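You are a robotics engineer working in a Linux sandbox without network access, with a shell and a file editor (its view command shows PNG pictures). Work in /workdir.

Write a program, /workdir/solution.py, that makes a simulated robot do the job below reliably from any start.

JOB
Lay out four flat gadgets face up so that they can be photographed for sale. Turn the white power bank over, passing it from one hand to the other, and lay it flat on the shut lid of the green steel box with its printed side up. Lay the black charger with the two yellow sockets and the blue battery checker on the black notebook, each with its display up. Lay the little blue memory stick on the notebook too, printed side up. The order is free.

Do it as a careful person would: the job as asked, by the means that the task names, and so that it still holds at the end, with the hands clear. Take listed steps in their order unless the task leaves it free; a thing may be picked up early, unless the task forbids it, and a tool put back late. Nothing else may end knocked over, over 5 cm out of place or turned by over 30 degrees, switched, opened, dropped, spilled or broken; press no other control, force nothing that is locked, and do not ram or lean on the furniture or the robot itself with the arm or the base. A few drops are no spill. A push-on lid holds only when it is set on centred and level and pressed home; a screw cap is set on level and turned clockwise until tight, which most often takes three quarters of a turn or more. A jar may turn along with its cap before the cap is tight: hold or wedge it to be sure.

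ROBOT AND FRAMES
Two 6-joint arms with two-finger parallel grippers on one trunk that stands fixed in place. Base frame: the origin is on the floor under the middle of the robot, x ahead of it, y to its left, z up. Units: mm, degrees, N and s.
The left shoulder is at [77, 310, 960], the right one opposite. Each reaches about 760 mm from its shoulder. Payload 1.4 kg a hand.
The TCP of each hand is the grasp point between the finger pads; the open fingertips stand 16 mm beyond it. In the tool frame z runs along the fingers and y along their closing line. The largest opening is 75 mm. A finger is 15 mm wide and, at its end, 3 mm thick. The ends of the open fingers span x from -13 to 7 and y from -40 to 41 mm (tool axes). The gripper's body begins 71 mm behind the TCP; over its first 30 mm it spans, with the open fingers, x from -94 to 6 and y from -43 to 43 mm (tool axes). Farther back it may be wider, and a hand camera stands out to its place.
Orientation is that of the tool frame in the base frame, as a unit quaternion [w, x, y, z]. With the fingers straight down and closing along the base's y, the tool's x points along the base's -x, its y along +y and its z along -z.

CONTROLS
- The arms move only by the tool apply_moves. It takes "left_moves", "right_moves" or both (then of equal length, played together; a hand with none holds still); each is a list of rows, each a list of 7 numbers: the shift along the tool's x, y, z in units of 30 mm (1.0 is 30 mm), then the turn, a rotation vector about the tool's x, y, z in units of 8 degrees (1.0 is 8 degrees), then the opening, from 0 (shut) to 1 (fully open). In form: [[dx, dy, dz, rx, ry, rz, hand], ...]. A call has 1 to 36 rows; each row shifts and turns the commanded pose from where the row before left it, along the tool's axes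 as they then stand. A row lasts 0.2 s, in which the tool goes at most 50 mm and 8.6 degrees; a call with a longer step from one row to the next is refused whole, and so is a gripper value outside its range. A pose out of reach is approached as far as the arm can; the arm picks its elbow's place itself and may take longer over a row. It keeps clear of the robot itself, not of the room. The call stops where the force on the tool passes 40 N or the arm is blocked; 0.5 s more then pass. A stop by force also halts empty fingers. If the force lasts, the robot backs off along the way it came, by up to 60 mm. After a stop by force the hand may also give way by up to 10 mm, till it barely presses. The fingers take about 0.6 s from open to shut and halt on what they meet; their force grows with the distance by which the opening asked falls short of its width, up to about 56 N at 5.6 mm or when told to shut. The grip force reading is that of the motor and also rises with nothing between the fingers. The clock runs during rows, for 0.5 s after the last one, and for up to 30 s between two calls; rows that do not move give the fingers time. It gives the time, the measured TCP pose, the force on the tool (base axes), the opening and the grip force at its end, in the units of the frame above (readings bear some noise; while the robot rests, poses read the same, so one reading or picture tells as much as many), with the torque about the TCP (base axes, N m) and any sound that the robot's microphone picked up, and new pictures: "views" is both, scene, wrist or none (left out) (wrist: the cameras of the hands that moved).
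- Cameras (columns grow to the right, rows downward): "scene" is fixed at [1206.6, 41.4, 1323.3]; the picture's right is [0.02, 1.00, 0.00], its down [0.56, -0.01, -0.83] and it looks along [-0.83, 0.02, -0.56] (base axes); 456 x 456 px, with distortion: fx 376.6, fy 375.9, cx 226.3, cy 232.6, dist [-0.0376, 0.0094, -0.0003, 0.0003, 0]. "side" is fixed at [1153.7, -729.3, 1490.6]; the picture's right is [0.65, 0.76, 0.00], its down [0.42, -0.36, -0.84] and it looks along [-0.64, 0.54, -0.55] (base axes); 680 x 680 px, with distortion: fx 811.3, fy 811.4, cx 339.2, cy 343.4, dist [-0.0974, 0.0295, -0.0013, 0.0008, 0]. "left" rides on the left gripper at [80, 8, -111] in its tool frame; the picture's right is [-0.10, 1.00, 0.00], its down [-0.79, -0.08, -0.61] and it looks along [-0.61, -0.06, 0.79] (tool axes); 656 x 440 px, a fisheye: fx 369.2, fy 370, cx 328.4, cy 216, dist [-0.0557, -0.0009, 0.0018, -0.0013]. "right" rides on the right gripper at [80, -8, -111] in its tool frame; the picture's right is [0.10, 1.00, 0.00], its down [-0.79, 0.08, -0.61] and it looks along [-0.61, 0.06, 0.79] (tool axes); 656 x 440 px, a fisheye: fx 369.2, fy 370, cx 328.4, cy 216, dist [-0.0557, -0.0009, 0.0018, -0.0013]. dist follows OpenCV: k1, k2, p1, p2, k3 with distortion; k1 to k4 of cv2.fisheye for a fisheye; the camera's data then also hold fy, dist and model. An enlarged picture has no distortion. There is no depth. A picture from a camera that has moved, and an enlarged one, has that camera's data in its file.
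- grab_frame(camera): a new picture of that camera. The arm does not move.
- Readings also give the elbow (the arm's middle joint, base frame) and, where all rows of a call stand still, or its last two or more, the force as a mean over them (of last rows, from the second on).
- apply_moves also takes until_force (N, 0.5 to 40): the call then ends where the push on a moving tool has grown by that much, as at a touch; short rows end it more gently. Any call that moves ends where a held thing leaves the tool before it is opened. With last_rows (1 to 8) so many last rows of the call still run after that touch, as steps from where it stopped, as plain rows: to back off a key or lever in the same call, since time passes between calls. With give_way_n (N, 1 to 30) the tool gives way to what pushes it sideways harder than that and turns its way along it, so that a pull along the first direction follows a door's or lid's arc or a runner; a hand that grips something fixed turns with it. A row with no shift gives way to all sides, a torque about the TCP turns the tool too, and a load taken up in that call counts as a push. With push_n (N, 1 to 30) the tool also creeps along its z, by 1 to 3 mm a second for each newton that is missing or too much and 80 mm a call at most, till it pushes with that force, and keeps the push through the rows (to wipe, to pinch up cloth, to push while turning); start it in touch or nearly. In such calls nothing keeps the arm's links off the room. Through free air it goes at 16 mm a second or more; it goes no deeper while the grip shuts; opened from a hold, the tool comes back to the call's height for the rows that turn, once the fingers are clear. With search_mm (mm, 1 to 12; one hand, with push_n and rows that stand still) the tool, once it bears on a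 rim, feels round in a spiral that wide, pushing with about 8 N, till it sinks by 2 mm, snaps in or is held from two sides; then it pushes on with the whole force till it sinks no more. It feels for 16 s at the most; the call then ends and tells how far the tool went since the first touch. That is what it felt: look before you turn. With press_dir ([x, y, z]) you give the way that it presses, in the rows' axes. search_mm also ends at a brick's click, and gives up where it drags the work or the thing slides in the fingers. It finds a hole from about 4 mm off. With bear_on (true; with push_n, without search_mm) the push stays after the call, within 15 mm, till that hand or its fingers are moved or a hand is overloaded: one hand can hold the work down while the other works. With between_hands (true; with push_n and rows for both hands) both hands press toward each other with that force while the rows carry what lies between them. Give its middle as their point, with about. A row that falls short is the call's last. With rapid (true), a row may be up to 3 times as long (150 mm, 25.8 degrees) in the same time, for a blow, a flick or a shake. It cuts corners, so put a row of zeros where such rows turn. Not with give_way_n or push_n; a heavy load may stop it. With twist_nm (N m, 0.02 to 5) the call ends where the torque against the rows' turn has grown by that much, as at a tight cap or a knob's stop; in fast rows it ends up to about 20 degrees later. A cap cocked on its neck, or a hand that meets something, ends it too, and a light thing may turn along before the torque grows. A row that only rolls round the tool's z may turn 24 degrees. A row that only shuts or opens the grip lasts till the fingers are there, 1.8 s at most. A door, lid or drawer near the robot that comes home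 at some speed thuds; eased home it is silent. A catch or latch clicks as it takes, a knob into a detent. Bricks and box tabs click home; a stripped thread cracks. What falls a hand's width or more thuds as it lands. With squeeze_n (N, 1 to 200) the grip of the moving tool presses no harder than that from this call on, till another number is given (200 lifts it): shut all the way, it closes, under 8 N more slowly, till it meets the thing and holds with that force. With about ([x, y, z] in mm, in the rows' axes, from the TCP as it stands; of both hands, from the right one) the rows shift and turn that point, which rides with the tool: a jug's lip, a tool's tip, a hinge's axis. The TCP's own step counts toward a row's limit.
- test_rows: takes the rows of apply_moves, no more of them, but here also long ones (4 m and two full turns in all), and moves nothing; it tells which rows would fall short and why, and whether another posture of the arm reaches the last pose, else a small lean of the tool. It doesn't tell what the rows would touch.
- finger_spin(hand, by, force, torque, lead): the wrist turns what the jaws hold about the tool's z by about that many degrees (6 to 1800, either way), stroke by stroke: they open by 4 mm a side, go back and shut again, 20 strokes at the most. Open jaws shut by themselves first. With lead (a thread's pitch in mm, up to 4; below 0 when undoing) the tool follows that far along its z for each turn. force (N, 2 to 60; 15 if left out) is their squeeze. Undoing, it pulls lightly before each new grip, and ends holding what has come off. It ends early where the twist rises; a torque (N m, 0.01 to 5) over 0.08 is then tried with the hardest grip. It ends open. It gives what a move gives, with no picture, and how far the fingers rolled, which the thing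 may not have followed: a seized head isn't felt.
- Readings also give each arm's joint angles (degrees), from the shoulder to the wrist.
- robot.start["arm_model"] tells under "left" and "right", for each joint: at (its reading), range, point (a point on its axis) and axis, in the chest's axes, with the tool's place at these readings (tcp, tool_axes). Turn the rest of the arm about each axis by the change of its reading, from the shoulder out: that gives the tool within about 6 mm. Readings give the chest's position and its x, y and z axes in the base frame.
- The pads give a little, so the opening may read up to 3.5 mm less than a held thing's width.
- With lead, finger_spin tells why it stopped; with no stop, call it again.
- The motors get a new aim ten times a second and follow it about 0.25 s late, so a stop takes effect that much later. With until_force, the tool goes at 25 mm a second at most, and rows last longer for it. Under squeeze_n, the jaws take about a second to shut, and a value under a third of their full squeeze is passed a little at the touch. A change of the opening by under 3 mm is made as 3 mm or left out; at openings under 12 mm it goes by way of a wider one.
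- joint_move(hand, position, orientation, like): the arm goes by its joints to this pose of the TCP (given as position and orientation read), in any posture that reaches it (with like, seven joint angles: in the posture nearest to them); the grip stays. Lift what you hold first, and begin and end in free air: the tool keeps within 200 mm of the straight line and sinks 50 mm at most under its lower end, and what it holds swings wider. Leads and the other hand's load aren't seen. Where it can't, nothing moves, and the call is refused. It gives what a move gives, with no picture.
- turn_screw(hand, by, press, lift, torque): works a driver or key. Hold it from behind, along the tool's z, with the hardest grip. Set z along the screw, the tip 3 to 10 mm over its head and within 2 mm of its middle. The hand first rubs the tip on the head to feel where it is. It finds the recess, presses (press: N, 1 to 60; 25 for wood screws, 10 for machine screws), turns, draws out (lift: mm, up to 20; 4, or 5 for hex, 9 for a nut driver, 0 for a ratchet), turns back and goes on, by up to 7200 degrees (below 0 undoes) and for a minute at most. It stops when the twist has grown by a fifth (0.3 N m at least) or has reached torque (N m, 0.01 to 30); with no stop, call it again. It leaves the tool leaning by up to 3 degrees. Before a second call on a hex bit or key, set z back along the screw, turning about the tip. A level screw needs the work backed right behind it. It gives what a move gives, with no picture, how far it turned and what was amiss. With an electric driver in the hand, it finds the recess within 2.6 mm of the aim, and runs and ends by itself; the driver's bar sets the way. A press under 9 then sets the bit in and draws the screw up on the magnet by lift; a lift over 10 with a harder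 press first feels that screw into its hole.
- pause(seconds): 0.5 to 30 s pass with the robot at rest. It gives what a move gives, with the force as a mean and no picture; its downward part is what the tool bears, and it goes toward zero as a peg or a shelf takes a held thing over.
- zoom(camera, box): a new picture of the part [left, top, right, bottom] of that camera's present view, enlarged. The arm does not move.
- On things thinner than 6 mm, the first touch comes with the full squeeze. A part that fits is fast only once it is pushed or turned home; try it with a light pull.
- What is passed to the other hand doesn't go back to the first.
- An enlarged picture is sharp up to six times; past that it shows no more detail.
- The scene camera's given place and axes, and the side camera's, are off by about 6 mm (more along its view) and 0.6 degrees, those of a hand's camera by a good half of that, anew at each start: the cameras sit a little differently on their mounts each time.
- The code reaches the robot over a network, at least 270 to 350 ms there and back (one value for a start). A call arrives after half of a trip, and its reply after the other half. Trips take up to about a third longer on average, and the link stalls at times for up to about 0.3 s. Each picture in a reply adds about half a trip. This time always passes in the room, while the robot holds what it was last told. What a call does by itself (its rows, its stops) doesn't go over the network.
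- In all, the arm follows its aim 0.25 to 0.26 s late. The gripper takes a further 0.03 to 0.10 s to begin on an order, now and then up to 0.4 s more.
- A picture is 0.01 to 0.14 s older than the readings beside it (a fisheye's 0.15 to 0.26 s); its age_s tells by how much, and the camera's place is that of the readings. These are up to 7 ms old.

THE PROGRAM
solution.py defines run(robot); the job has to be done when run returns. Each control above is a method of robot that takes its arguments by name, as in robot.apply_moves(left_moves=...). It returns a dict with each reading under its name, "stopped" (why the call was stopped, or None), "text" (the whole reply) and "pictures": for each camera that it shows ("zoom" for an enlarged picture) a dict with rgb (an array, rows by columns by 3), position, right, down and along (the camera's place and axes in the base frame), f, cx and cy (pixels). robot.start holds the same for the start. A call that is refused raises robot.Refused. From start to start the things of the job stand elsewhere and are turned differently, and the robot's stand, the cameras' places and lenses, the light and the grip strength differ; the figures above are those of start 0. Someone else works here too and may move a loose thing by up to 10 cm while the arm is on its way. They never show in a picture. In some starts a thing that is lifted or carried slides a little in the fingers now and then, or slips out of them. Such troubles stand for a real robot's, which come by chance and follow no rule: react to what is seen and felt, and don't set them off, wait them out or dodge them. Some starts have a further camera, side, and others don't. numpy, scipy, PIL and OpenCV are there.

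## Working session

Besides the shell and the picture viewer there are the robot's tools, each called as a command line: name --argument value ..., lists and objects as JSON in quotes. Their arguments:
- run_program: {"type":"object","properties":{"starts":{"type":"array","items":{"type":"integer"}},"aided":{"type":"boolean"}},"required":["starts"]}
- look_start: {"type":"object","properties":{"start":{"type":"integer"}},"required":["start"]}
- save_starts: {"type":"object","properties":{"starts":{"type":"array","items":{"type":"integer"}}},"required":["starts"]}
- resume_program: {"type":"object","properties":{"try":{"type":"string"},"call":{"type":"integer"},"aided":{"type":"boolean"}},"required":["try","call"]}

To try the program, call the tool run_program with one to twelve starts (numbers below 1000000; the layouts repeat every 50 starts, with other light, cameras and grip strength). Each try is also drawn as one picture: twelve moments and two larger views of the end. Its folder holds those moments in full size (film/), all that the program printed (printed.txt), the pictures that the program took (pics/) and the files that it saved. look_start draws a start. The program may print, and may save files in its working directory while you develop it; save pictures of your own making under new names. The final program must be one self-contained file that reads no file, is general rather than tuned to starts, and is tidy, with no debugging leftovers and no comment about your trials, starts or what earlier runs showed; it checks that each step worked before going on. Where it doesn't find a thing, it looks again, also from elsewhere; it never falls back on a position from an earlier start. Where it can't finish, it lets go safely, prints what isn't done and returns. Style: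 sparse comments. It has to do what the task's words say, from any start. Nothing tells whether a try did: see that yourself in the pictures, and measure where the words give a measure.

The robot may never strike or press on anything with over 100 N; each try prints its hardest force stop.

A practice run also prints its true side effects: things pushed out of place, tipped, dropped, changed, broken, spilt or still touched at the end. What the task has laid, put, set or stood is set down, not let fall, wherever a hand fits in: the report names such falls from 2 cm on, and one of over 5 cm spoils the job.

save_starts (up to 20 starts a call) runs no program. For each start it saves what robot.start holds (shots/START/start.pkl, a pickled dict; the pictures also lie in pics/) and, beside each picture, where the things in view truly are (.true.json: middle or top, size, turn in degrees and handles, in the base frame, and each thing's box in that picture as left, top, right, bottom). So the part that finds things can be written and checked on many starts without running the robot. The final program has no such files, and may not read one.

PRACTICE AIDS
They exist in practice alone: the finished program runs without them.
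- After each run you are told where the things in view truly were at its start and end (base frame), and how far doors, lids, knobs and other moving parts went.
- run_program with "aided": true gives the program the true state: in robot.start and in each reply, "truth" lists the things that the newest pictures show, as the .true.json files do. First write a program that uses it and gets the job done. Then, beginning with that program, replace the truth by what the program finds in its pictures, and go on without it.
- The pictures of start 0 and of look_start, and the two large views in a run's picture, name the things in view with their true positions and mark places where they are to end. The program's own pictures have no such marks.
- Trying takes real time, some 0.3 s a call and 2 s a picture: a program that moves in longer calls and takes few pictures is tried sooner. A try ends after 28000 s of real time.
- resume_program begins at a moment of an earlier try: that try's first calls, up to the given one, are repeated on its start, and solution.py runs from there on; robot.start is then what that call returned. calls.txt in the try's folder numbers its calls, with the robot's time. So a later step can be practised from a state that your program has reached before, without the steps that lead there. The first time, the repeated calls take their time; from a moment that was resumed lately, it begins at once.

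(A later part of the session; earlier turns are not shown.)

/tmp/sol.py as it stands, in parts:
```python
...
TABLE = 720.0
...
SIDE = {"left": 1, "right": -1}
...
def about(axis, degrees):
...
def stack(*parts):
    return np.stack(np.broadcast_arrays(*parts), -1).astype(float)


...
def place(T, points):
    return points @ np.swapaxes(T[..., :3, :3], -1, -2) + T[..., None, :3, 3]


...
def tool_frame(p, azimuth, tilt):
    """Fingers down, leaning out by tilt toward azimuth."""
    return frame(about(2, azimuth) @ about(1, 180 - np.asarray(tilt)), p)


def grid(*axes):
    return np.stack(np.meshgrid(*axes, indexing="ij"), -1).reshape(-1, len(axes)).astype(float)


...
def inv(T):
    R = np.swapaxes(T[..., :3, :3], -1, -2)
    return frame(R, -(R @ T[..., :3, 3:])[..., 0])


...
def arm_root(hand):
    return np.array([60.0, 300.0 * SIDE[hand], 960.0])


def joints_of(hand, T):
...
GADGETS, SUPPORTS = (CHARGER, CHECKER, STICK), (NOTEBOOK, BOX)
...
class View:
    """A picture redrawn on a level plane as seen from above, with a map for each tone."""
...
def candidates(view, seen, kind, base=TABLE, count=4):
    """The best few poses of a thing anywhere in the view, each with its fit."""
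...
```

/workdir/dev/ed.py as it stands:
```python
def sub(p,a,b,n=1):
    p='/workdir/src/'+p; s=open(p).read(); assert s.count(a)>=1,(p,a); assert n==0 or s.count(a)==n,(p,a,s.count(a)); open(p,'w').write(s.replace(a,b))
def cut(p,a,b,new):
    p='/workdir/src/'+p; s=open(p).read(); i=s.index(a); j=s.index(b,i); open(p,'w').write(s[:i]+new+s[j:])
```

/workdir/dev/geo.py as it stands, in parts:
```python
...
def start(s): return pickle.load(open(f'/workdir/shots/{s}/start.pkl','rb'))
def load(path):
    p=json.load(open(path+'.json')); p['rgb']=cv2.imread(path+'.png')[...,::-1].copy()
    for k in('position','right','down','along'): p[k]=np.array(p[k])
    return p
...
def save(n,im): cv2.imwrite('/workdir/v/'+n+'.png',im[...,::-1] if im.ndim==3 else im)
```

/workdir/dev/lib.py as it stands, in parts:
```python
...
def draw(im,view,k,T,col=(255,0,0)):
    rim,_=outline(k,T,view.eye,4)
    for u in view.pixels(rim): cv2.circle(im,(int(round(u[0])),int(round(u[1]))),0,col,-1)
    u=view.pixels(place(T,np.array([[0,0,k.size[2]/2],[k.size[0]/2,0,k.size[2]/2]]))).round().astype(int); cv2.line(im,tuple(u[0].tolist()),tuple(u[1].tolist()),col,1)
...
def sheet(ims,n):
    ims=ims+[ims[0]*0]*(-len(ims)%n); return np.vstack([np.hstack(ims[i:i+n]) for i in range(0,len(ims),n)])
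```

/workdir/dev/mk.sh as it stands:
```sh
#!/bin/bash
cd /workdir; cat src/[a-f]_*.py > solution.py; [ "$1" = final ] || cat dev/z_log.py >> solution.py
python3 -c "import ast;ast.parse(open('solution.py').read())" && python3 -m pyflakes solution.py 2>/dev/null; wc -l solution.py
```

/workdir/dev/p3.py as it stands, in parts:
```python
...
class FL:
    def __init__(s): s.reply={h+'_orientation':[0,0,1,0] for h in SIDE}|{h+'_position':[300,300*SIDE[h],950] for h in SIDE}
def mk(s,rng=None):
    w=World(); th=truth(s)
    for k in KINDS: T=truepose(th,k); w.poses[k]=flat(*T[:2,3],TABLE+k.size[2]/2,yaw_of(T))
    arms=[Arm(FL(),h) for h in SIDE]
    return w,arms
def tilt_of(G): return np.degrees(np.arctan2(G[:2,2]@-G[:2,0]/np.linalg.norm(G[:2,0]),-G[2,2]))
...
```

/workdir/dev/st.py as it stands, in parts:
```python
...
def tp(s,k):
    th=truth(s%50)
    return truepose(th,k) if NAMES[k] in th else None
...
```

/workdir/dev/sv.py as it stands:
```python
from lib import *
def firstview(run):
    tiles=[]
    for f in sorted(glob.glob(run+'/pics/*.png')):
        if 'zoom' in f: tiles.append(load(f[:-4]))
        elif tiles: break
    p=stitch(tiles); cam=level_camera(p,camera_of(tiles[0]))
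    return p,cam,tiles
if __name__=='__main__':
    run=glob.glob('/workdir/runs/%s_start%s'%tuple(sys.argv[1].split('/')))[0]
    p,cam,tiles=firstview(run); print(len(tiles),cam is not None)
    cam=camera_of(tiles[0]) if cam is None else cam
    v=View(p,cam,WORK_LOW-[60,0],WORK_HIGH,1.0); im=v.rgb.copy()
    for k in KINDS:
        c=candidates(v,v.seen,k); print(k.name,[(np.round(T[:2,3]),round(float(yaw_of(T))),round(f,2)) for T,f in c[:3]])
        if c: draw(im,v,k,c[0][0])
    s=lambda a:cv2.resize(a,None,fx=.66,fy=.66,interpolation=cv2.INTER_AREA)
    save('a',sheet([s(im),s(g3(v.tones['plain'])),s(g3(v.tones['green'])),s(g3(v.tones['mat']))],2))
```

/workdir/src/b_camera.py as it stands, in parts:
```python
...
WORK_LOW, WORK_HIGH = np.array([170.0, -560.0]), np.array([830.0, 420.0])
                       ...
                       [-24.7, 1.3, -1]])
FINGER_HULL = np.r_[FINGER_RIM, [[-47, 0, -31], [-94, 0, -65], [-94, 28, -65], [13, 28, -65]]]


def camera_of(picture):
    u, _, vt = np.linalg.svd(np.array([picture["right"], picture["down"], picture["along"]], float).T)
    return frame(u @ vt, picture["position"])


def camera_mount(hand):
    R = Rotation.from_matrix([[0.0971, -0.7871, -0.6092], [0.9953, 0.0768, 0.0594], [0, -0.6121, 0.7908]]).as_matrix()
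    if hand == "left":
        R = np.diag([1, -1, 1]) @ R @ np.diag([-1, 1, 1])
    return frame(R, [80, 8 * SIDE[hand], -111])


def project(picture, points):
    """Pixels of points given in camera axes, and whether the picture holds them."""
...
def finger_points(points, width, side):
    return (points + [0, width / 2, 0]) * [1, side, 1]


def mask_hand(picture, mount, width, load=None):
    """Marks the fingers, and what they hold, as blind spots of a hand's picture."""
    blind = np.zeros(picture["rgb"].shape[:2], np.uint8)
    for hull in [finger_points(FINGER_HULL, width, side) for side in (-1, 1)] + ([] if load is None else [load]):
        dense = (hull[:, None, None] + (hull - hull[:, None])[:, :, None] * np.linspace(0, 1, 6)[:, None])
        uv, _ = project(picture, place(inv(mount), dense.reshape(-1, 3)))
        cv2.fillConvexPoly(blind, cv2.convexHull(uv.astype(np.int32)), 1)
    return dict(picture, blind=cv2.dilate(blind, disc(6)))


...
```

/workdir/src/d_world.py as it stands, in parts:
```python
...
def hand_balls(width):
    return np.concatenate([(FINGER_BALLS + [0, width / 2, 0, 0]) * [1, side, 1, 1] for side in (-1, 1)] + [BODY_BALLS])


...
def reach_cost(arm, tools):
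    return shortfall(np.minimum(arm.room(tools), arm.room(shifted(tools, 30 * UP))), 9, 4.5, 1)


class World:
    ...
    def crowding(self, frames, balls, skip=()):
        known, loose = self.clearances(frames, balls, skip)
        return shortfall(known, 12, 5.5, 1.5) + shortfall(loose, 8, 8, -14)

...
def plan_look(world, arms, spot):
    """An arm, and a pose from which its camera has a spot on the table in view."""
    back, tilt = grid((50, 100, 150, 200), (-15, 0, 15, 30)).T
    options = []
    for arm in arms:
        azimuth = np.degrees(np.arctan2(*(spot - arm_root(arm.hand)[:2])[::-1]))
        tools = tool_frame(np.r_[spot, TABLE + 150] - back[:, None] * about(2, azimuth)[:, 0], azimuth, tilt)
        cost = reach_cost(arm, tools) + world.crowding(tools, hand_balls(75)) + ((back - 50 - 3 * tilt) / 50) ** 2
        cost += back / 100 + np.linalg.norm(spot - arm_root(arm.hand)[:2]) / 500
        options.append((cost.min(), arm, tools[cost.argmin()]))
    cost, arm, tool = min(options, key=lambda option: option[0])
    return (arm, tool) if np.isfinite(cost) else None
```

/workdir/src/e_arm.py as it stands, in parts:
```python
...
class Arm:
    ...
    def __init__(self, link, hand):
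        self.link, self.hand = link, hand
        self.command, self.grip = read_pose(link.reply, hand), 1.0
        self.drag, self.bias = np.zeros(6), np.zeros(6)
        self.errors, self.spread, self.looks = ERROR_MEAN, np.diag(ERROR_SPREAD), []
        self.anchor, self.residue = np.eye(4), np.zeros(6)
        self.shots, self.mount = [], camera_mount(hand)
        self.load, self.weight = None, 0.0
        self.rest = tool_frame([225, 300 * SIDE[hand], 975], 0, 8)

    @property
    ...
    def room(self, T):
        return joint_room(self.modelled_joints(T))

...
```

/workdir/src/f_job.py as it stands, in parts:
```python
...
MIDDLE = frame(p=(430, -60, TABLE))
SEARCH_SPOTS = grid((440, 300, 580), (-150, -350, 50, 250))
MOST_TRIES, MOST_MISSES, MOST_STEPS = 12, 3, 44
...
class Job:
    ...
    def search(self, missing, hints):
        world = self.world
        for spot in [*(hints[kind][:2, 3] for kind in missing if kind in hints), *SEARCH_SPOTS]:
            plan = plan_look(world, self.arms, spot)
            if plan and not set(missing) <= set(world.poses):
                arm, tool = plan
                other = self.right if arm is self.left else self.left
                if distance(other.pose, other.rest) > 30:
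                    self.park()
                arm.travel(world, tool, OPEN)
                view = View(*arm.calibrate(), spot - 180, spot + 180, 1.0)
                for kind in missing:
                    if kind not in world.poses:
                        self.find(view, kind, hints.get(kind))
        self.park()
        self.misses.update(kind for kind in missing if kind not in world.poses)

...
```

View /workdir/v/a.png

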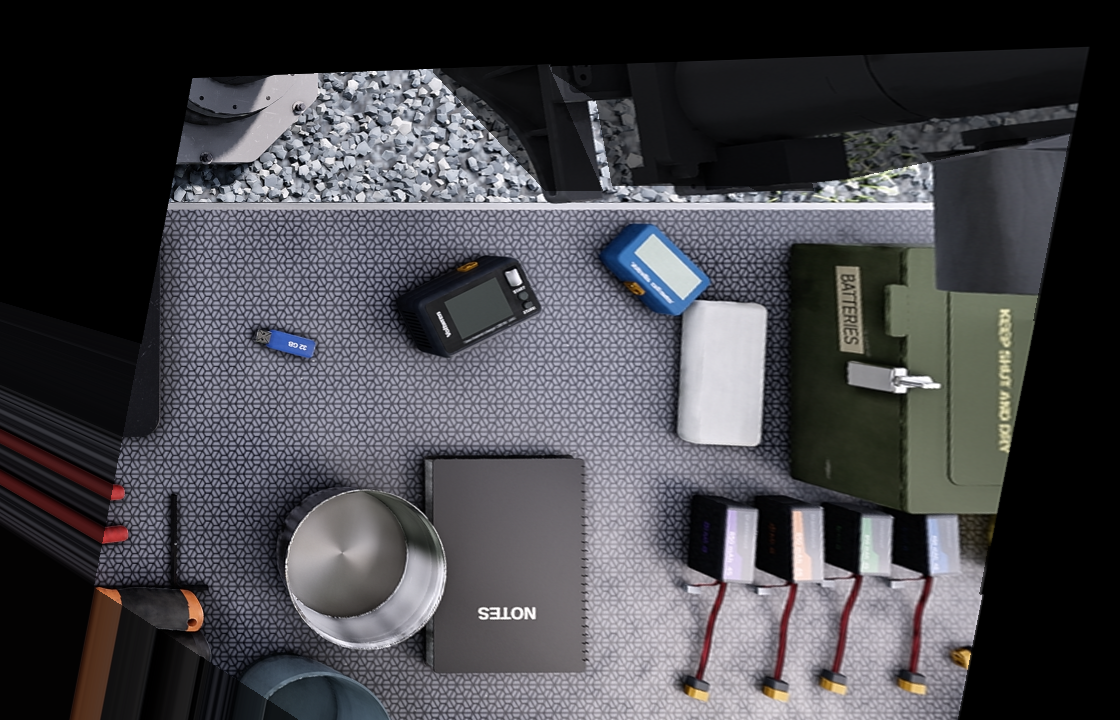

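```bash
cd /workdir/dev && cat > t15.py <<'EOF'
from st import *
run='/workdir/runs/022_start173'
d=pickle.load(open(run+'/looks.pkl','rb'))
pics=[(f[:-4],load(f[:-4])) for f in sorted(glob.glob(run+'/pics/*_left.png')+glob.glob(run+'/pics/*_right.png'))]
ims=[]
for L in [L for L in d['looks'] if 10<L['n']<42]:
    f,p=min([x for x in pics if L['hand'] in x[0][-6:]],key=lambda x:np.abs(joints_of(L['hand'],camera_of(x[1])@inv(camera_mount(L['hand'])))-L['q']).max())
    p=mask_hand(p,d['arms'][L['hand']][0],75); cam=L['camera']; 
    v=View(p,cam,WORK_LOW,WORK_HIGH+[0,140],1.0); im=(v.rgb*(0.3+0.7*v.seen[...,None])).astype(np.uint8); o=''
    for k in SUPPORTS:
        G=tp(173,k); c=candidates(v,v.seen,k); o+=' | '+k.name+' '+' '.join('%.2f(%.0f)'%(f,np.linalg.norm((T-G)[:2,3])) for T,f in c[:2])
        if c: draw(im,v,k,c[0][0])
    print(L['n'],L['hand'],cam[:3,3],o); ims.append(cv2.resize(im,None,fx=.38,fy=.38,interpolation=cv2.INTER_AREA))
save('a',sheet(ims,3))
EOF
python3 t15.py
```

```text
12 right [ 321.37 -205.    985.38]  | notebook 0.35(14) 0.34(353) | box 0.47(9) 0.37(75)
14 right [ 308.78 -340.91  983.76]  | notebook 0.42(374) 0.41(303) | box 
17 left [330.63 133.47 976.69]  | notebook 0.51(54) 0.29(491) | box 0.41(68) 0.41(30)
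19 left [306.1  278.57 979.13]  | notebook 0.38(360) 0.29(279) | box 0.60(66) 0.50(118)
22 right [ 193.65 -225.6   983.31]  | notebook 0.34(297) 0.31(210) | box 0.26(95) 0.18(58)
24 right [ 170.8  -330.17  981.91]  | notebook 0.34(424) 0.33(318) | box 
27 left [214.22 154.51 978.67]  | notebook 0.45(113) 0.25(276) | box 0.62(58) 0.55(77)
29 left [168.02 288.38 979.75]  | notebook 0.34(477) 0.33(193) | box 0.38(48) 0.24(27)
32 right [ 385.54 -212.64  962.06]  | notebook 0.29(41) 0.22(335) | box 0.43(90) 0.39(23)
34 right [ 375.16 -339.48  959.89]  | notebook 0.31(292) 0.24(495) | box 
37 left [392.68 150.38 954.9 ]  | notebook 0.65(10) 0.29(483) | box 0.47(148) 0.38(26)
39 left [370.7 279.4 951.9]  | notebook 0.28(43) 0.26(54) | box 0.58(72) 0.50(42)
```

View /workdir/v/a.png

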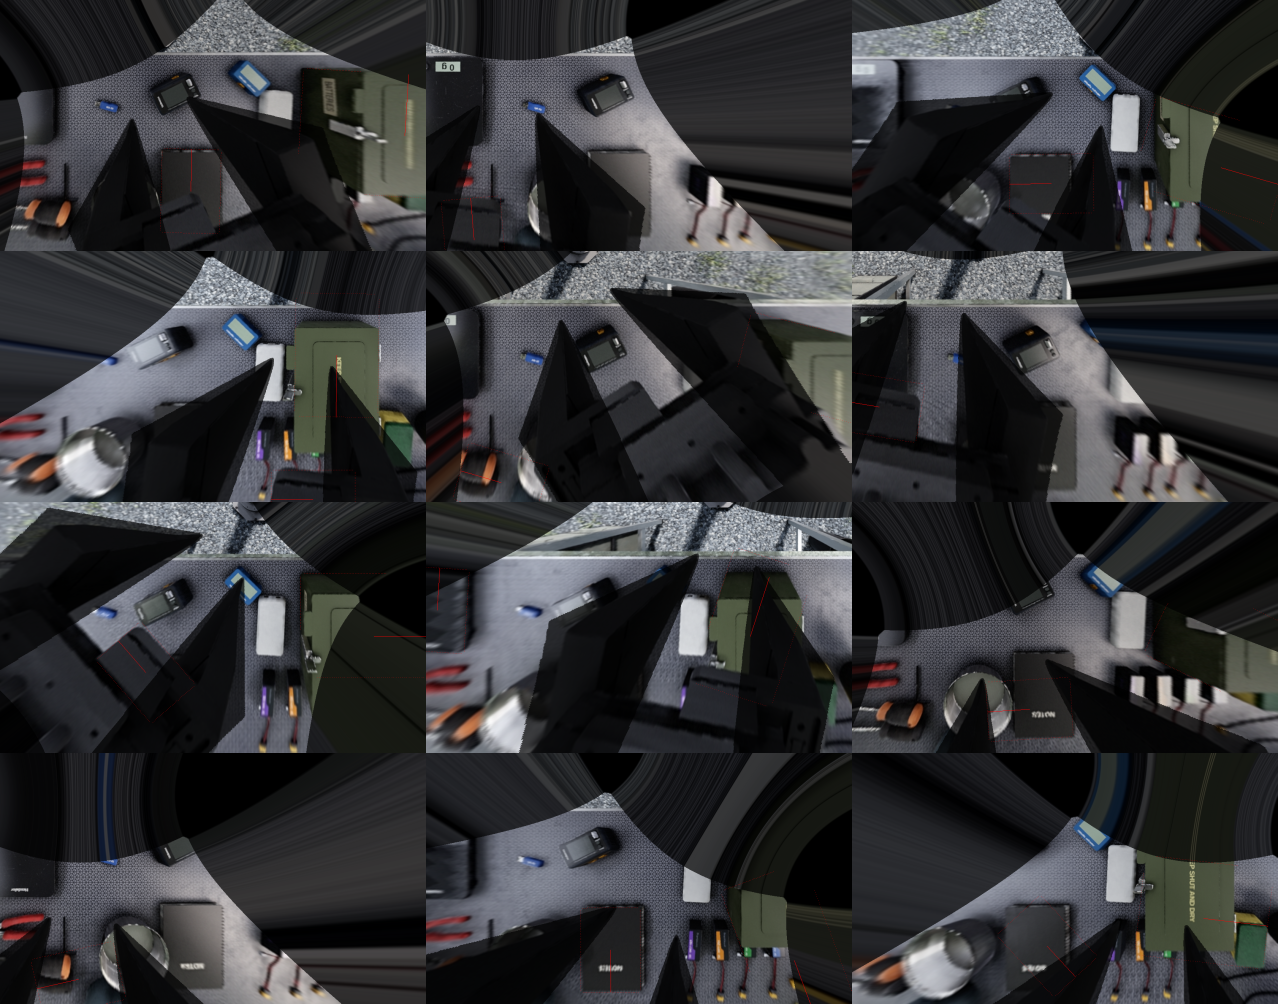

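```bash
cd /workdir/dev && python3 - <<'EOF'
from ed import *
sub('b_camera.py','''[-94, 28, -65], [13, 28, -65]]]
''','''[-94, 28, -65], [13, 28, -65]]]
PALM_HULL = grid((-94, 14), (-45, 45), (-64, -100))
''')
sub('b_camera.py','''    """Marks the fingers, and what they hold, as blind spots of a hand's picture."""
    blind = np.zeros(picture["rgb"].shape[:2], np.uint8)
    for hull in [finger_points(FINGER_HULL, width, side) for side in (-1, 1)] + ([] if load is None else [load]):
''','''    """Marks the gripper, and what it holds, as blind spots of a hand's picture."""
    blind = np.zeros(picture["rgb"].shape[:2], np.uint8)
    fingers = [finger_points(FINGER_HULL, width, side) for side in (-1, 1)]
    for hull in [PALM_HULL, *fingers] + ([] if load is None else [load]):
''')
cut('d_world.py','''    back, tilt = grid((50, 100, 150, 200)''','''        options.append(''','''    height, tilt = grid((220, 170), (-20, -10, 0, 10, 20, 30, 40)).T
    eye = place(tool_frame(stack(0, 0, height), 0, tilt), camera_mount("left")[None, :3, 3])[:, 0]
    back = eye[:, 0] + eye[:, 2] * np.tan(np.radians(tilt + 18))   # the spot shows clear of the fingers
    options = []
    for arm in arms:
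        azimuth = np.degrees(np.arctan2(*(spot - arm_root(arm.hand)[:2])[::-1]))
        tools = tool_frame(np.r_[spot, TABLE] + stack(-back, 0, height) @ about(2, azimuth).T, azimuth, tilt)
        cost = reach_cost(arm, tools) + world.crowding(tools, hand_balls(75)) + (tilt / 30) ** 2 - height / 100
        cost += np.linalg.norm(spot - arm_root(arm.hand)[:2]) / 500
''')
sub('f_job.py','spot - 180, spot + 180, 1.0)','spot - 230, spot + 230, 1.0)')
sub('e_arm.py','''        self.rest = tool_frame([225, 300 * SIDE[hand], 975], 0, 8)
''','''        x, y, _ = link.reply["pictures"]["scene"]["position"]
        swing = 70 * SIDE[hand] if x < 550 and y * SIDE[hand] > 0 else 0   # out of the scene camera's way
        self.rest = tool_frame(arm_root(hand) + about(2, swing) @ [165, 0, 15], swing, 8)
''')
sub('f_job.py','SEARCH_SPOTS = grid((440, 300, 580), (-150, -350, 50, 250))','SEARCH_SPOTS = grid((440, 300, 580), (-110, 110, -330, 300))')
EOF
sed -i "s/s.reply={h+'_orientation'/s.reply={'pictures':{'scene':{'position':[1200,0,1300]}}}|{h+'_orientation'/" p3.py
cat > t16.py <<'EOF'
from p3 import *
w,arms=mk(0)
for spot in [*SEARCH_SPOTS,np.array([680,-50.]),np.array([240,0.])]:
    r=plan_look(w,arms,spot); 
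    if r is None: print(spot,None); continue
    a,T=r; uv,ok=project(start(0)['pictures'][a.hand],place(inv(T@camera_mount(a.hand)),np.r_[spot,TABLE][None])); print(spot,a.hand,T[:3,3],'tilt %.0f'%tilt_of(T),uv[0],a.room(T))
p=mask_hand(start(0)['pictures']['left'],camera_mount('left'),75); im=p['rgb'].copy(); im[...,0]=np.maximum(im[...,0],p['blind']*120); save('a',im)
EOF
./mk.sh; python3 t16.py
```

```text
1895 solution.py
[ 440. -110.] right [ 377.7  -141.15  940.  ] tilt 10 [325.52  89.62] 26.51395487708539
[440. 110.] left [377.7  141.15 940.  ] tilt 10 [331.28  89.62] 26.51395487708539
[ 440. -330.] right [ 370.56 -324.52  940.  ] tilt 10 [325.52  89.62] 29.11213354539432
[440. 300.] left [370.35 300.   940.  ] tilt 10 [331.28  89.62] 29.155845137725585
[ 300. -110.] right [ 278.4 -127.1  940. ] tilt 0 [325.74  89.64] 19.52570710249003
[300. 110.] left [278.4 127.1 940. ] tilt 0 [331.06  89.64] 19.52570710249003
[ 300. -330.] right [ 272.66 -326.58  940.  ] tilt 0 [325.74  89.64] 20.731751173591647
[300. 300.] left [272.45 300.   940.  ] tilt 0 [331.06  89.64] 20.71358771513529
[ 580. -110.] right [ 468.36 -150.79  940.  ] tilt 20 [325.09  89.58] 21.985711521499493
[580. 110.] left [468.36 150.79 940.  ] tilt 20 [331.71  89.58] 21.985711521499493
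[ 580. -330.] right [ 461.34 -323.15  940.  ] tilt 20 [325.09  89.58] 26.2610202027516
[580. 300.] left [461.14 300.   940.  ] tilt 20 [331.71  89.58] 26.365411110926694
[680. -50.] right [ 511.31 -118.02  940.  ] tilt 30 [324.4   89.52] 21.33021431674925
[240.   0.] left [225.83  23.62 940.  ] tilt 0 [331.06  89.64] 16.680154106932463
```

View /workdir/v/a.png

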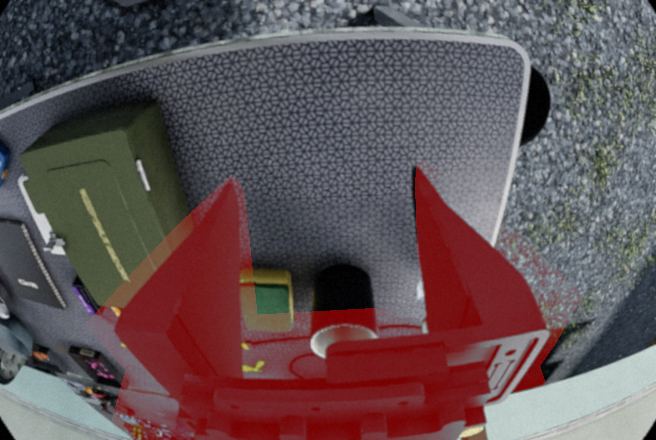

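```bash
cd /workdir/dev && python3 - <<'EOF'
from ed import *
sub('b_camera.py','grid((-94, 14), (-45, 45), (-64, -100))','grid((-94, 10), (-45, 45), (-67, -100))')
EOF
./mk.sh
```

```text
1895 solution.py
```

run_program --starts '[173,178,179,200,201,202,203,204,205,206,207,208]'

```text
start 173: the program ran to its end; ended at 452 s after 244 calls; force stops 0; side effects: none; picture: runs/023_start173/film.png
truly, at the start (base frame, mm): power bank middle [479.0, 142.0, 728.0], turned 87.0 degrees; battery box lid middle [469.0, 298.0, 792.0], turned to -0.0 degrees (shut 0.0, open 105.0); black dual charger middle [412.0, -117.0, 736.0], turned 116.0 degrees; notebook middle [668.0, -68.0, 726.0], turned -90.0 degrees; blue battery checker middle [377.0, 74.0, 729.0], turned 46.0 degrees; usb stick middle [450.0, -287.0, 724.0], turned -105.0 degrees; battery box catch middle [470.0, 217.0, 799.0], turned to 0.0 degrees (shut 0.0, open 90.0); green steel battery box middle [470.0, 294.0, 757.0], turned 0.0 degrees; battery checker socket middle [394.0, 57.0, 729.0], slid to -0.0 (shut 0.0, open 0.0); dual charger current roller middle [383.0, -89.0, 751.0], turned to -0.0 degrees (shut 0.0, open 360.0); dual charger start key middle [400.0, -81.0, 753.0], slid to -0.0 (shut 0.0, open 2.0); dual charger right socket middle [433.0, -92.0, 734.0], slid to -0.0 (shut 0.0, open 0.0); dual charger left socket middle [445.0, -117.0, 734.0], slid to -0.0 (shut 0.0, open 0.0); orange flight battery middle [651.0, 198.0, 733.0], turned 1.0 degrees; purple flight battery middle [651.0, 132.0, 733.0], turned -4.0 degrees; green flight battery middle [651.0, 262.0, 733.0], turned -2.0 degrees
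truly, at the end (base frame, mm): power bank middle [469.0, 300.0, 801.0], turned -89.0 degrees; battery box lid middle [469.0, 298.0, 792.0], turned to -0.0 degrees (shut 0.0, open 105.0); black dual charger middle [661.0, -28.0, 749.0], turned 0.0 degrees; notebook middle [668.0, -68.0, 726.0], turned -90.0 degrees; blue battery checker middle [656.0, -103.0, 742.0], turned 1.0 degrees; usb stick middle [583.0, -92.0, 737.0], turned 90.0 degrees; battery box catch middle [470.0, 217.0, 799.0], turned to 0.0 degrees (shut 0.0, open 90.0); green steel battery box middle [470.0, 294.0, 757.0], turned 0.0 degrees; kitchen scale tare button middle [344.0, -555.0, 739.0], slid to -0.0 (shut 0.0, open 2.0); kitchen scale middle [430.0, -500.0, 729.0], turned -90.0 degrees
truly, parts that move: battery box lid turns from 0 (shut) to 105 (open) degrees: -0 at the start, -0 to -0 on the way, -0 at the end; battery box catch turns from 0 (shut) to 90 (open) degrees: 0 at the start, 0 to 0 on the way, 0 at the end; battery checker socket slides from 0 (shut) to 0 (open) mm: -0 at the start, -0 to 0.3 on the way, -0 at the end; dual charger current roller turns from 0 (shut) to 360 (open) degrees: -0 at the start, -0 to -0 on the way, -0 at the end; dual charger start key slides from 0 (shut) to 2 (open) mm: -0 at the start, -0 to -0 on the way, -0 at the end; dual charger right socket slides from 0 (shut) to 0 (open) mm: -0 at the start, -0 to 0.3 on the way, -0 at the end; dual charger left socket slides from 0 (shut) to 0 (open) mm: -0 at the start, -0 to 0.3 on the way, -0 at the end; kitchen scale tare button slides from 0 (shut) to 2 (open) mm: -0 at the start, -0 to -0 on the way, -0 at the end
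Setback: the right arm was stopped: stopped in row 5 (right hand): the held thing left the tool; the commanded pose is now the measured one
Setback: the right arm was stopped: stopped in row 12 (right hand): the held thing left the tool; the commanded pose is now the measured one
Done: all four things lie in their places.
calls 244 t 451

start 178: the program ran to its end; ended at 299 s after 188 calls; force stops 0; side effects: none; picture: runs/023_start178/film.png
truly, at the start (base frame, mm): power bank middle [429.0, 42.0, 728.0], turned 87.0 degrees; battery box lid middle [419.0, 198.0, 792.0], turned to -0.0 degrees (shut 0.0, open 105.0); black dual charger middle [317.0, -232.0, 736.0], turned -81.0 degrees; notebook middle [567.0, -131.0, 726.0], turned -98.0 degrees; blue battery checker middle [302.0, 7.0, 729.0], turned 26.0 degrees; usb stick middle [430.0, -428.0, 724.0], turned 153.0 degrees; battery box catch middle [420.0, 117.0, 799.0], turned to 0.0 degrees (shut 0.0, open 90.0); battery checker socket middle [313.0, -15.0, 729.0], slid to -0.0 (shut 0.0, open 0.0); green steel battery box middle [420.0, 194.0, 757.0], turned 0.0 degrees; dual charger store key middle [308.0, -272.0, 753.0], slid to -0.0 (shut 0.0, open 2.0); dual charger start key middle [318.0, -270.0, 753.0], slid to -0.0 (shut 0.0, open 2.0); dual charger current roller middle [337.0, -267.0, 751.0], turned to -0.0 degrees (shut 0.0, open 360.0); dual charger left socket middle [286.0, -223.0, 734.0], slid to -0.0 (shut 0.0, open 0.0); dual charger power inlet middle [349.0, -247.0, 734.0], slid to -0.0 (shut 0.0, open 0.0); orange flight battery middle [601.0, 98.0, 733.0], turned 1.0 degrees; purple flight battery middle [601.0, 32.0, 733.0], turned -4.0 degrees
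truly, at the end (base frame, mm): power bank middle [417.0, 203.0, 801.0], turned -90.0 degrees; battery box lid middle [419.0, 198.0, 792.0], turned to -0.0 degrees (shut 0.0, open 105.0); black dual charger middle [585.0, -154.0, 749.0], turned 82.0 degrees; notebook middle [567.0, -131.0, 726.0], turned -98.0 degrees; blue battery checker middle [496.0, -99.0, 742.0], turned 82.0 degrees; usb stick middle [508.0, -176.0, 737.0], turned 171.0 degrees; battery box catch middle [420.0, 117.0, 799.0], turned to 0.0 degrees (shut 0.0, open 90.0); green steel battery box middle [420.0, 194.0, 757.0], turned 0.0 degrees; kitchen scale middle [380.0, -600.0, 729.0], turned -90.0 degrees; battery checker socket middle [520.0, -103.0, 742.0], slid to -0.0 (shut 0.0, open 0.0); sponge middle [585.0, 350.0, 736.0]; mug middle [585.0, 460.0, 767.0], turned 30.0 degrees; kitchen scale tare button middle [294.0, -655.0, 739.0], slid to -0.0 (shut 0.0, open 2.0); blue flight battery middle [601.0, 228.0, 733.0], turned 3.0 degrees; dual charger power inlet middle [558.0, -130.0, 747.0], slid to -0.0 (shut 0.0, open 0.0); dual charger current roller middle [576.0, -114.0, 764.0], turned to -0.0 degrees (shut 0.0, open 360.0)
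truly, parts that move: battery box lid turns from 0 (shut) to 105 (open) degrees: -0 at the start, -0 to -0 on the way, -0 at the end; battery box catch turns from 0 (shut) to 90 (open) degrees: 0 at the start, 0 to 0 on the way, 0 at the end; battery checker socket slides from 0 (shut) to 0 (open) mm: -0 at the start, -0 to 0.3 on the way, -0 at the end; dual charger store key slides from 0 (shut) to 2 (open) mm: -0 at the start, -0 to -0 on the way, -0 at the end; dual charger start key slides from 0 (shut) to 2 (open) mm: -0 at the start, -0 to -0 on the way, -0 at the end; dual charger current roller turns from 0 (shut) to 360 (open) degrees: -0 at the start, -0 to -0 on the way, -0 at the end; dual charger left socket slides from 0 (shut) to 0 (open) mm: -0 at the start, -0 to -0 on the way, -0 at the end; dual charger power inlet slides from 0 (shut) to 0 (open) mm: -0 at the start, -0 to -0 on the way, -0 at the end
Setback: the grip on the memory stick missed
Setback: the power bank lies the other way up
Done: all four things lie in their places.
calls 188 t 294

start 179: the program ran to its end; ended at 257 s after 163 calls; force stops 0; side effects: none; picture: runs/023_start179/film.png
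truly, at the start (base frame, mm): power bank middle [479.0, 92.0, 728.0], turned 87.0 degrees; battery box lid middle [469.0, 248.0, 792.0], turned to -0.0 degrees (shut 0.0, open 105.0); black dual charger middle [362.0, -178.0, 736.0], turned 56.0 degrees; notebook middle [625.0, -62.0, 726.0], turned 71.0 degrees; blue battery checker middle [430.0, -27.0, 729.0], turned 114.0 degrees; usb stick middle [460.0, -323.0, 724.0], turned -68.0 degrees; battery box catch middle [470.0, 167.0, 799.0], turned to 0.0 degrees (shut 0.0, open 90.0); dual charger start key middle [388.0, -150.0, 753.0], slid to -0.0 (shut 0.0, open 2.0); dual charger store key middle [396.0, -155.0, 753.0], slid to -0.0 (shut 0.0, open 2.0); dual charger current roller middle [372.0, -139.0, 751.0], turned to -0.0 degrees (shut 0.0, open 360.0); dual charger left socket middle [378.0, -206.0, 734.0], slid to -0.0 (shut 0.0, open 0.0); green steel battery box middle [470.0, 244.0, 757.0], turned 0.0 degrees; dual charger power inlet middle [349.0, -145.0, 734.0], slid to -0.0 (shut 0.0, open 0.0); dual charger right socket middle [394.0, -183.0, 734.0], slid to -0.0 (shut 0.0, open 0.0); battery checker socket middle [453.0, -18.0, 729.0], slid to -0.0 (shut 0.0, open 0.0); orange flight battery middle [651.0, 148.0, 733.0], turned 1.0 degrees
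truly, at the end (base frame, mm): power bank middle [469.0, 255.0, 801.0], turned -91.0 degrees; battery box lid middle [469.0, 248.0, 792.0], turned to -0.0 degrees (shut 0.0, open 105.0); black dual charger middle [660.0, -100.0, 749.0], turned -19.0 degrees; notebook middle [625.0, -62.0, 726.0], turned 71.0 degrees; blue battery checker middle [568.0, -20.0, 742.0], turned 71.0 degrees; usb stick middle [558.0, -85.0, 737.0], turned 162.0 degrees; battery box catch middle [470.0, 167.0, 799.0], turned to 0.0 degrees (shut 0.0, open 90.0); green steel battery box middle [470.0, 244.0, 757.0], turned 0.0 degrees; kitchen scale tare button middle [344.0, -605.0, 739.0], slid to -0.0 (shut 0.0, open 2.0); kitchen scale middle [430.0, -550.0, 729.0], turned -90.0 degrees
truly, parts that move: battery box lid turns from 0 (shut) to 105 (open) degrees: -0 at the start, -0 to -0 on the way, -0 at the end; battery box catch turns from 0 (shut) to 90 (open) degrees: 0 at the start, 0 to 0 on the way, 0 at the end; dual charger start key slides from 0 (shut) to 2 (open) mm: -0 at the start, -0 to -0 on the way, -0 at the end; dual charger store key slides from 0 (shut) to 2 (open) mm: -0 at the start, -0 to -0 on the way, -0 at the end; dual charger current roller turns from 0 (shut) to 360 (open) degrees: -0 at the start, -0 to -0 on the way, -0 at the end; dual charger left socket slides from 0 (shut) to 0 (open) mm: -0 at the start, -0 to 0.3 on the way, -0 at the end; dual charger power inlet slides from 0 (shut) to 0 (open) mm: -0 at the start, -0 to -0 on the way, -0 at the end; dual charger right socket slides from 0 (shut) to 0 (open) mm: -0 at the start, -0 to -0 on the way, -0 at the end
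Setback: the memory stick was moved
Done: all four things lie in their places.
calls 163 t 253

start 200: the program ran to its end; ended at 295 s after 184 calls; force stops 0; side effects: none; picture: runs/023_start200/film.png
truly, at the start (base frame, mm): power bank middle [479.0, 92.0, 728.0], turned 87.0 degrees; battery box lid middle [469.0, 248.0, 792.0], turned to -0.0 degrees (shut 0.0, open 105.0); black dual charger middle [397.0, -281.0, 736.0], turned 29.0 degrees; notebook middle [583.0, -80.0, 726.0], turned -98.0 degrees; blue battery checker middle [376.0, 11.0, 729.0], turned 127.0 degrees; usb stick middle [508.0, -292.0, 724.0], turned -22.0 degrees; battery box catch middle [470.0, 167.0, 799.0], turned to 0.0 degrees (shut 0.0, open 90.0); dual charger current roller middle [424.0, -250.0, 751.0], turned to -0.0 degrees (shut 0.0, open 360.0); dual charger start key middle [433.0, -268.0, 753.0], slid to -0.0 (shut 0.0, open 2.0); dual charger power inlet middle [400.0, -246.0, 734.0], slid to -0.0 (shut 0.0, open 0.0); battery checker socket middle [396.0, 26.0, 729.0], slid to -0.0 (shut 0.0, open 0.0); green steel battery box middle [470.0, 244.0, 757.0], turned 0.0 degrees; orange flight battery middle [651.0, 148.0, 733.0], turned 1.0 degrees; purple flight battery middle [651.0, 82.0, 733.0], turned -4.0 degrees; green flight battery middle [651.0, 213.0, 733.0], turned -2.0 degrees; blue flight battery middle [651.0, 279.0, 733.0], turned 3.0 degrees
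truly, at the end (base frame, mm): power bank middle [465.0, 252.0, 801.0], turned -89.0 degrees; battery box lid middle [469.0, 248.0, 792.0], turned to -0.0 degrees (shut 0.0, open 105.0); black dual charger middle [607.0, -95.0, 749.0], turned -98.0 degrees; notebook middle [583.0, -80.0, 726.0], turned -98.0 degrees; blue battery checker middle [516.0, -57.0, 742.0], turned 82.0 degrees; usb stick middle [517.0, -123.0, 737.0], turned -8.0 degrees; battery box catch middle [470.0, 167.0, 799.0], turned to 0.0 degrees (shut 0.0, open 90.0); green steel battery box middle [470.0, 244.0, 757.0], turned 0.0 degrees; kitchen scale middle [430.0, -550.0, 729.0], turned -90.0 degrees; kitchen scale tare button middle [344.0, -605.0, 739.0], slid to -0.0 (shut 0.0, open 2.0); dual charger store key middle [587.0, -131.0, 766.0], slid to -0.0 (shut 0.0, open 2.0); dual charger start key middle [597.0, -132.0, 766.0], slid to -0.0 (shut 0.0, open 2.0); battery checker socket middle [540.0, -61.0, 742.0], slid to -0.0 (shut 0.0, open 0.0)
truly, parts that move: battery box lid turns from 0 (shut) to 105 (open) degrees: -0 at the start, -0 to -0 on the way, -0 at the end; battery box catch turns from 0 (shut) to 90 (open) degrees: 0 at the start, 0 to 0 on the way, 0 at the end; dual charger current roller turns from 0 (shut) to 360 (open) degrees: -0 at the start, -0 to -0 on the way, -0 at the end; dual charger start key slides from 0 (shut) to 2 (open) mm: -0 at the start, -0 to -0 on the way, -0 at the end; dual charger power inlet slides from 0 (shut) to 0 (open) mm: -0 at the start, -0 to 0.3 on the way, -0 at the end; battery checker socket slides from 0 (shut) to 0 (open) mm: -0 at the start, -0 to 0.3 on the way, -0 at the end; kitchen scale tare button slides from 0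 (shut) to 2 (open) mm: -0 at the start, -0 to -0 on the way, -0 at the end; dual charger left socket slides from 0 (shut) to 0 (open) mm: -0 at the start, -0 to -0 on the way, -0 at the end
Setback: the charger slid in the fingers
Done: all four things lie in their places.
calls 184 t 290

start 201: the program ran to its end; ended at 393 s after 249 calls; force stops 0; side effects: none; picture: runs/023_start201/film.png
truly, at the start (base frame, mm): power bank middle [429.0, 142.0, 728.0], turned 87.0 degrees; battery box lid middle [419.0, 298.0, 792.0], turned to -0.0 degrees (shut 0.0, open 105.0); black dual charger middle [366.0, -285.0, 736.0], turned 40.0 degrees; notebook middle [660.0, -8.0, 726.0], turned -105.0 degrees; blue battery checker middle [298.0, 55.0, 729.0], turned 121.0 degrees; usb stick middle [390.0, -96.0, 724.0], turned 104.0 degrees; battery box catch middle [420.0, 217.0, 799.0], turned to 0.0 degrees (shut 0.0, open 90.0); dual charger current roller middle [386.0, -250.0, 751.0], turned to -0.0 degrees (shut 0.0, open 360.0); dual charger power inlet middle [362.0, -250.0, 734.0], slid to -0.0 (shut 0.0, open 0.0); battery checker socket middle [319.0, 67.0, 729.0], slid to -0.0 (shut 0.0, open 0.0); green steel battery box middle [420.0, 294.0, 757.0], turned 0.0 degrees; dual charger right socket middle [395.0, -299.0, 734.0], slid to -0.0 (shut 0.0, open 0.0); dual charger left socket middle [374.0, -317.0, 734.0], slid to -0.0 (shut 0.0, open 0.0); steel parts dish middle [605.0, -235.0, 741.0], turned -90.0 degrees; orange flight battery middle [601.0, 198.0, 733.0], turned 1.0 degrees; purple flight battery middle [601.0, 132.0, 733.0], turned -4.0 degrees
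truly, at the end (base frame, mm): power bank middle [420.0, 302.0, 801.0], turned -90.0 degrees; battery box lid middle [419.0, 298.0, 792.0], turned to -0.0 degrees (shut 0.0, open 105.0); black dual charger middle [634.0, -49.0, 749.0], turned -16.0 degrees; notebook middle [660.0, -8.0, 726.0], turned -105.0 degrees; blue battery checker middle [661.0, 14.0, 742.0], turned 165.0 degrees; usb stick middle [583.0, 26.0, 737.0], turned 75.0 degrees; battery box catch middle [420.0, 217.0, 799.0], turned to 0.0 degrees (shut 0.0, open 90.0); green steel battery box middle [420.0, 294.0, 757.0], turned 0.0 degrees; kitchen scale middle [380.0, -500.0, 729.0], turned -90.0 degrees; kitchen scale tare button middle [294.0, -555.0, 739.0], slid to -0.0 (shut 0.0, open 2.0); green flight battery middle [601.0, 262.0, 733.0], turned -2.0 degrees; blue flight battery middle [601.0, 328.0, 733.0], turned 3.0 degrees
truly, parts that move: battery box lid turns from 0 (shut) to 105 (open) degrees: -0 at the start, -0 to -0 on the way, -0 at the end; battery box catch turns from 0 (shut) to 90 (open) degrees: 0 at the start, 0 to 0 on the way, 0 at the end; dual charger current roller turns from 0 (shut) to 360 (open) degrees: -0 at the start, -0 to -0 on the way, -0 at the end; dual charger power inlet slides from 0 (shut) to 0 (open) mm: -0 at the start, -0 to -0 on the way, -0 at the end; battery checker socket slides from 0 (shut) to 0 (open) mm: -0 at the start, -0 to 0.3 on the way, -0 at the end; dual charger right socket slides from 0 (shut) to 0 (open) mm: -0 at the start, -0 to -0 on the way, -0 at the end; dual charger left socket slides from 0 (shut) to 0 (open) mm: -0 at the start, -0 to -0 on the way, -0 at the end; kitchen scale tare button slides from 0 (shut) to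 2 (open) mm: -0 at the start, -0 to -0 on the way, -0 at the end
Setback: the left arm was stopped: stopped in row 7 (left hand): the held thing left the tool; the commanded pose is now the measured one
Setback: the memory stick doesn't come down flat
Setback: the right arm was stopped: stopped in row 11 (right hand): the held thing left the tool; the commanded pose is now the measured one
Done: all four things lie in their places.
calls 249 t 388

start 202: the program ran to its end; ended at 235 s after 150 calls; force stops 0; side effects: none; picture: runs/023_start202/film.png
truly, at the start (base frame, mm): power bank middle [379.0, 92.0, 728.0], turned 87.0 degrees; battery box lid middle [369.0, 248.0, 792.0], turned to -0.0 degrees (shut 0.0, open 105.0); black dual charger middle [305.0, -196.0, 736.0], turned 160.0 degrees; notebook middle [591.0, -62.0, 726.0], turned -1.0 degrees; blue battery checker middle [263.0, -33.0, 729.0], turned -123.0 degrees; usb stick middle [372.0, -377.0, 724.0], turned 150.0 degrees; battery box catch middle [370.0, 167.0, 799.0], turned to 0.0 degrees (shut 0.0, open 90.0); battery checker socket middle [243.0, -19.0, 729.0], slid to -0.0 (shut 0.0, open 0.0); dual charger start key middle [271.0, -178.0, 753.0], slid to -0.0 (shut 0.0, open 2.0); dual charger store key middle [275.0, -169.0, 753.0], slid to -0.0 (shut 0.0, open 2.0); dual charger current roller middle [264.0, -196.0, 751.0], turned to -0.0 degrees (shut 0.0, open 360.0); green steel battery box middle [370.0, 244.0, 757.0], turned 0.0 degrees; dual charger left socket middle [329.0, -173.0, 734.0], slid to -0.0 (shut 0.0, open 0.0); dual charger power inlet middle [276.0, -217.0, 734.0], slid to -0.0 (shut 0.0, open 0.0); dual charger right socket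 middle [302.0, -164.0, 734.0], slid to -0.0 (shut 0.0, open 0.0); purple flight battery middle [551.0, 82.0, 733.0], turned -4.0 degrees
truly, at the end (base frame, mm): power bank middle [367.0, 253.0, 801.0], turned -90.0 degrees; battery box lid middle [369.0, 248.0, 792.0], turned to -0.0 degrees (shut 0.0, open 105.0); black dual charger middle [566.0, -105.0, 749.0], turned 89.0 degrees; notebook middle [591.0, -62.0, 726.0], turned -1.0 degrees; blue battery checker middle [613.0, 2.0, 742.0], turned -1.0 degrees; usb stick middle [550.0, -3.0, 737.0], turned 89.0 degrees; battery box catch middle [370.0, 167.0, 799.0], turned to 0.0 degrees (shut 0.0, open 90.0); green steel battery box middle [370.0, 244.0, 757.0], turned 0.0 degrees; kitchen scale middle [330.0, -550.0, 729.0], turned -90.0 degrees; kitchen scale tare button middle [244.0, -605.0, 739.0], slid to -0.0 (shut 0.0, open 2.0); blue flight battery middle [551.0, 278.0, 733.0], turned 3.0 degrees; sponge middle [535.0, 400.0, 736.0]; green flight battery middle [551.0, 212.0, 733.0], turned -2.0 degrees; steel parts dish middle [555.0, -285.0, 741.0], turned -90.0 degrees; orange flight battery middle [551.0, 148.0, 733.0], turned 1.0 degrees; mug middle [535.0, 510.0, 767.0], turned 30.0 degrees
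truly, parts that move: battery box lid turns from 0 (shut) to 105 (open) degrees: -0 at the start, -0 to -0 on the way, -0 at the end; battery box catch turns from 0 (shut) to 90 (open) degrees: 0 at the start, 0 to 0 on the way, 0 at the end; battery checker socket slides from 0 (shut) to 0 (open) mm: -0 at the start, -0 to 0.3 on the way, -0 at the end; dual charger start key slides from 0 (shut) to 2 (open) mm: -0 at the start, -0 to -0 on the way, -0 at the end; dual charger store key slides from 0 (shut) to 2 (open) mm: -0 at the start, -0 to -0 on the way, -0 at the end; dual charger current roller turns from 0 (shut) to 360 (open) degrees: -0 at the start, -0 to -0 on the way, -0 at the end; dual charger left socket slides from 0 (shut) to 0 (open) mm: -0 at the start, -0 to 0.3 on the way, -0 at the end; dual charger power inlet slides from 0 (shut) to 0 (open) mm: -0 at the start, -0 to 0.3 on the way, -0 at the end
Done: all four things lie in their places.
calls 150 t 231

start 203: the program ran to its end; ended at 267 s after 160 calls; force stops 0; side effects: none; picture: runs/023_start203/film.png
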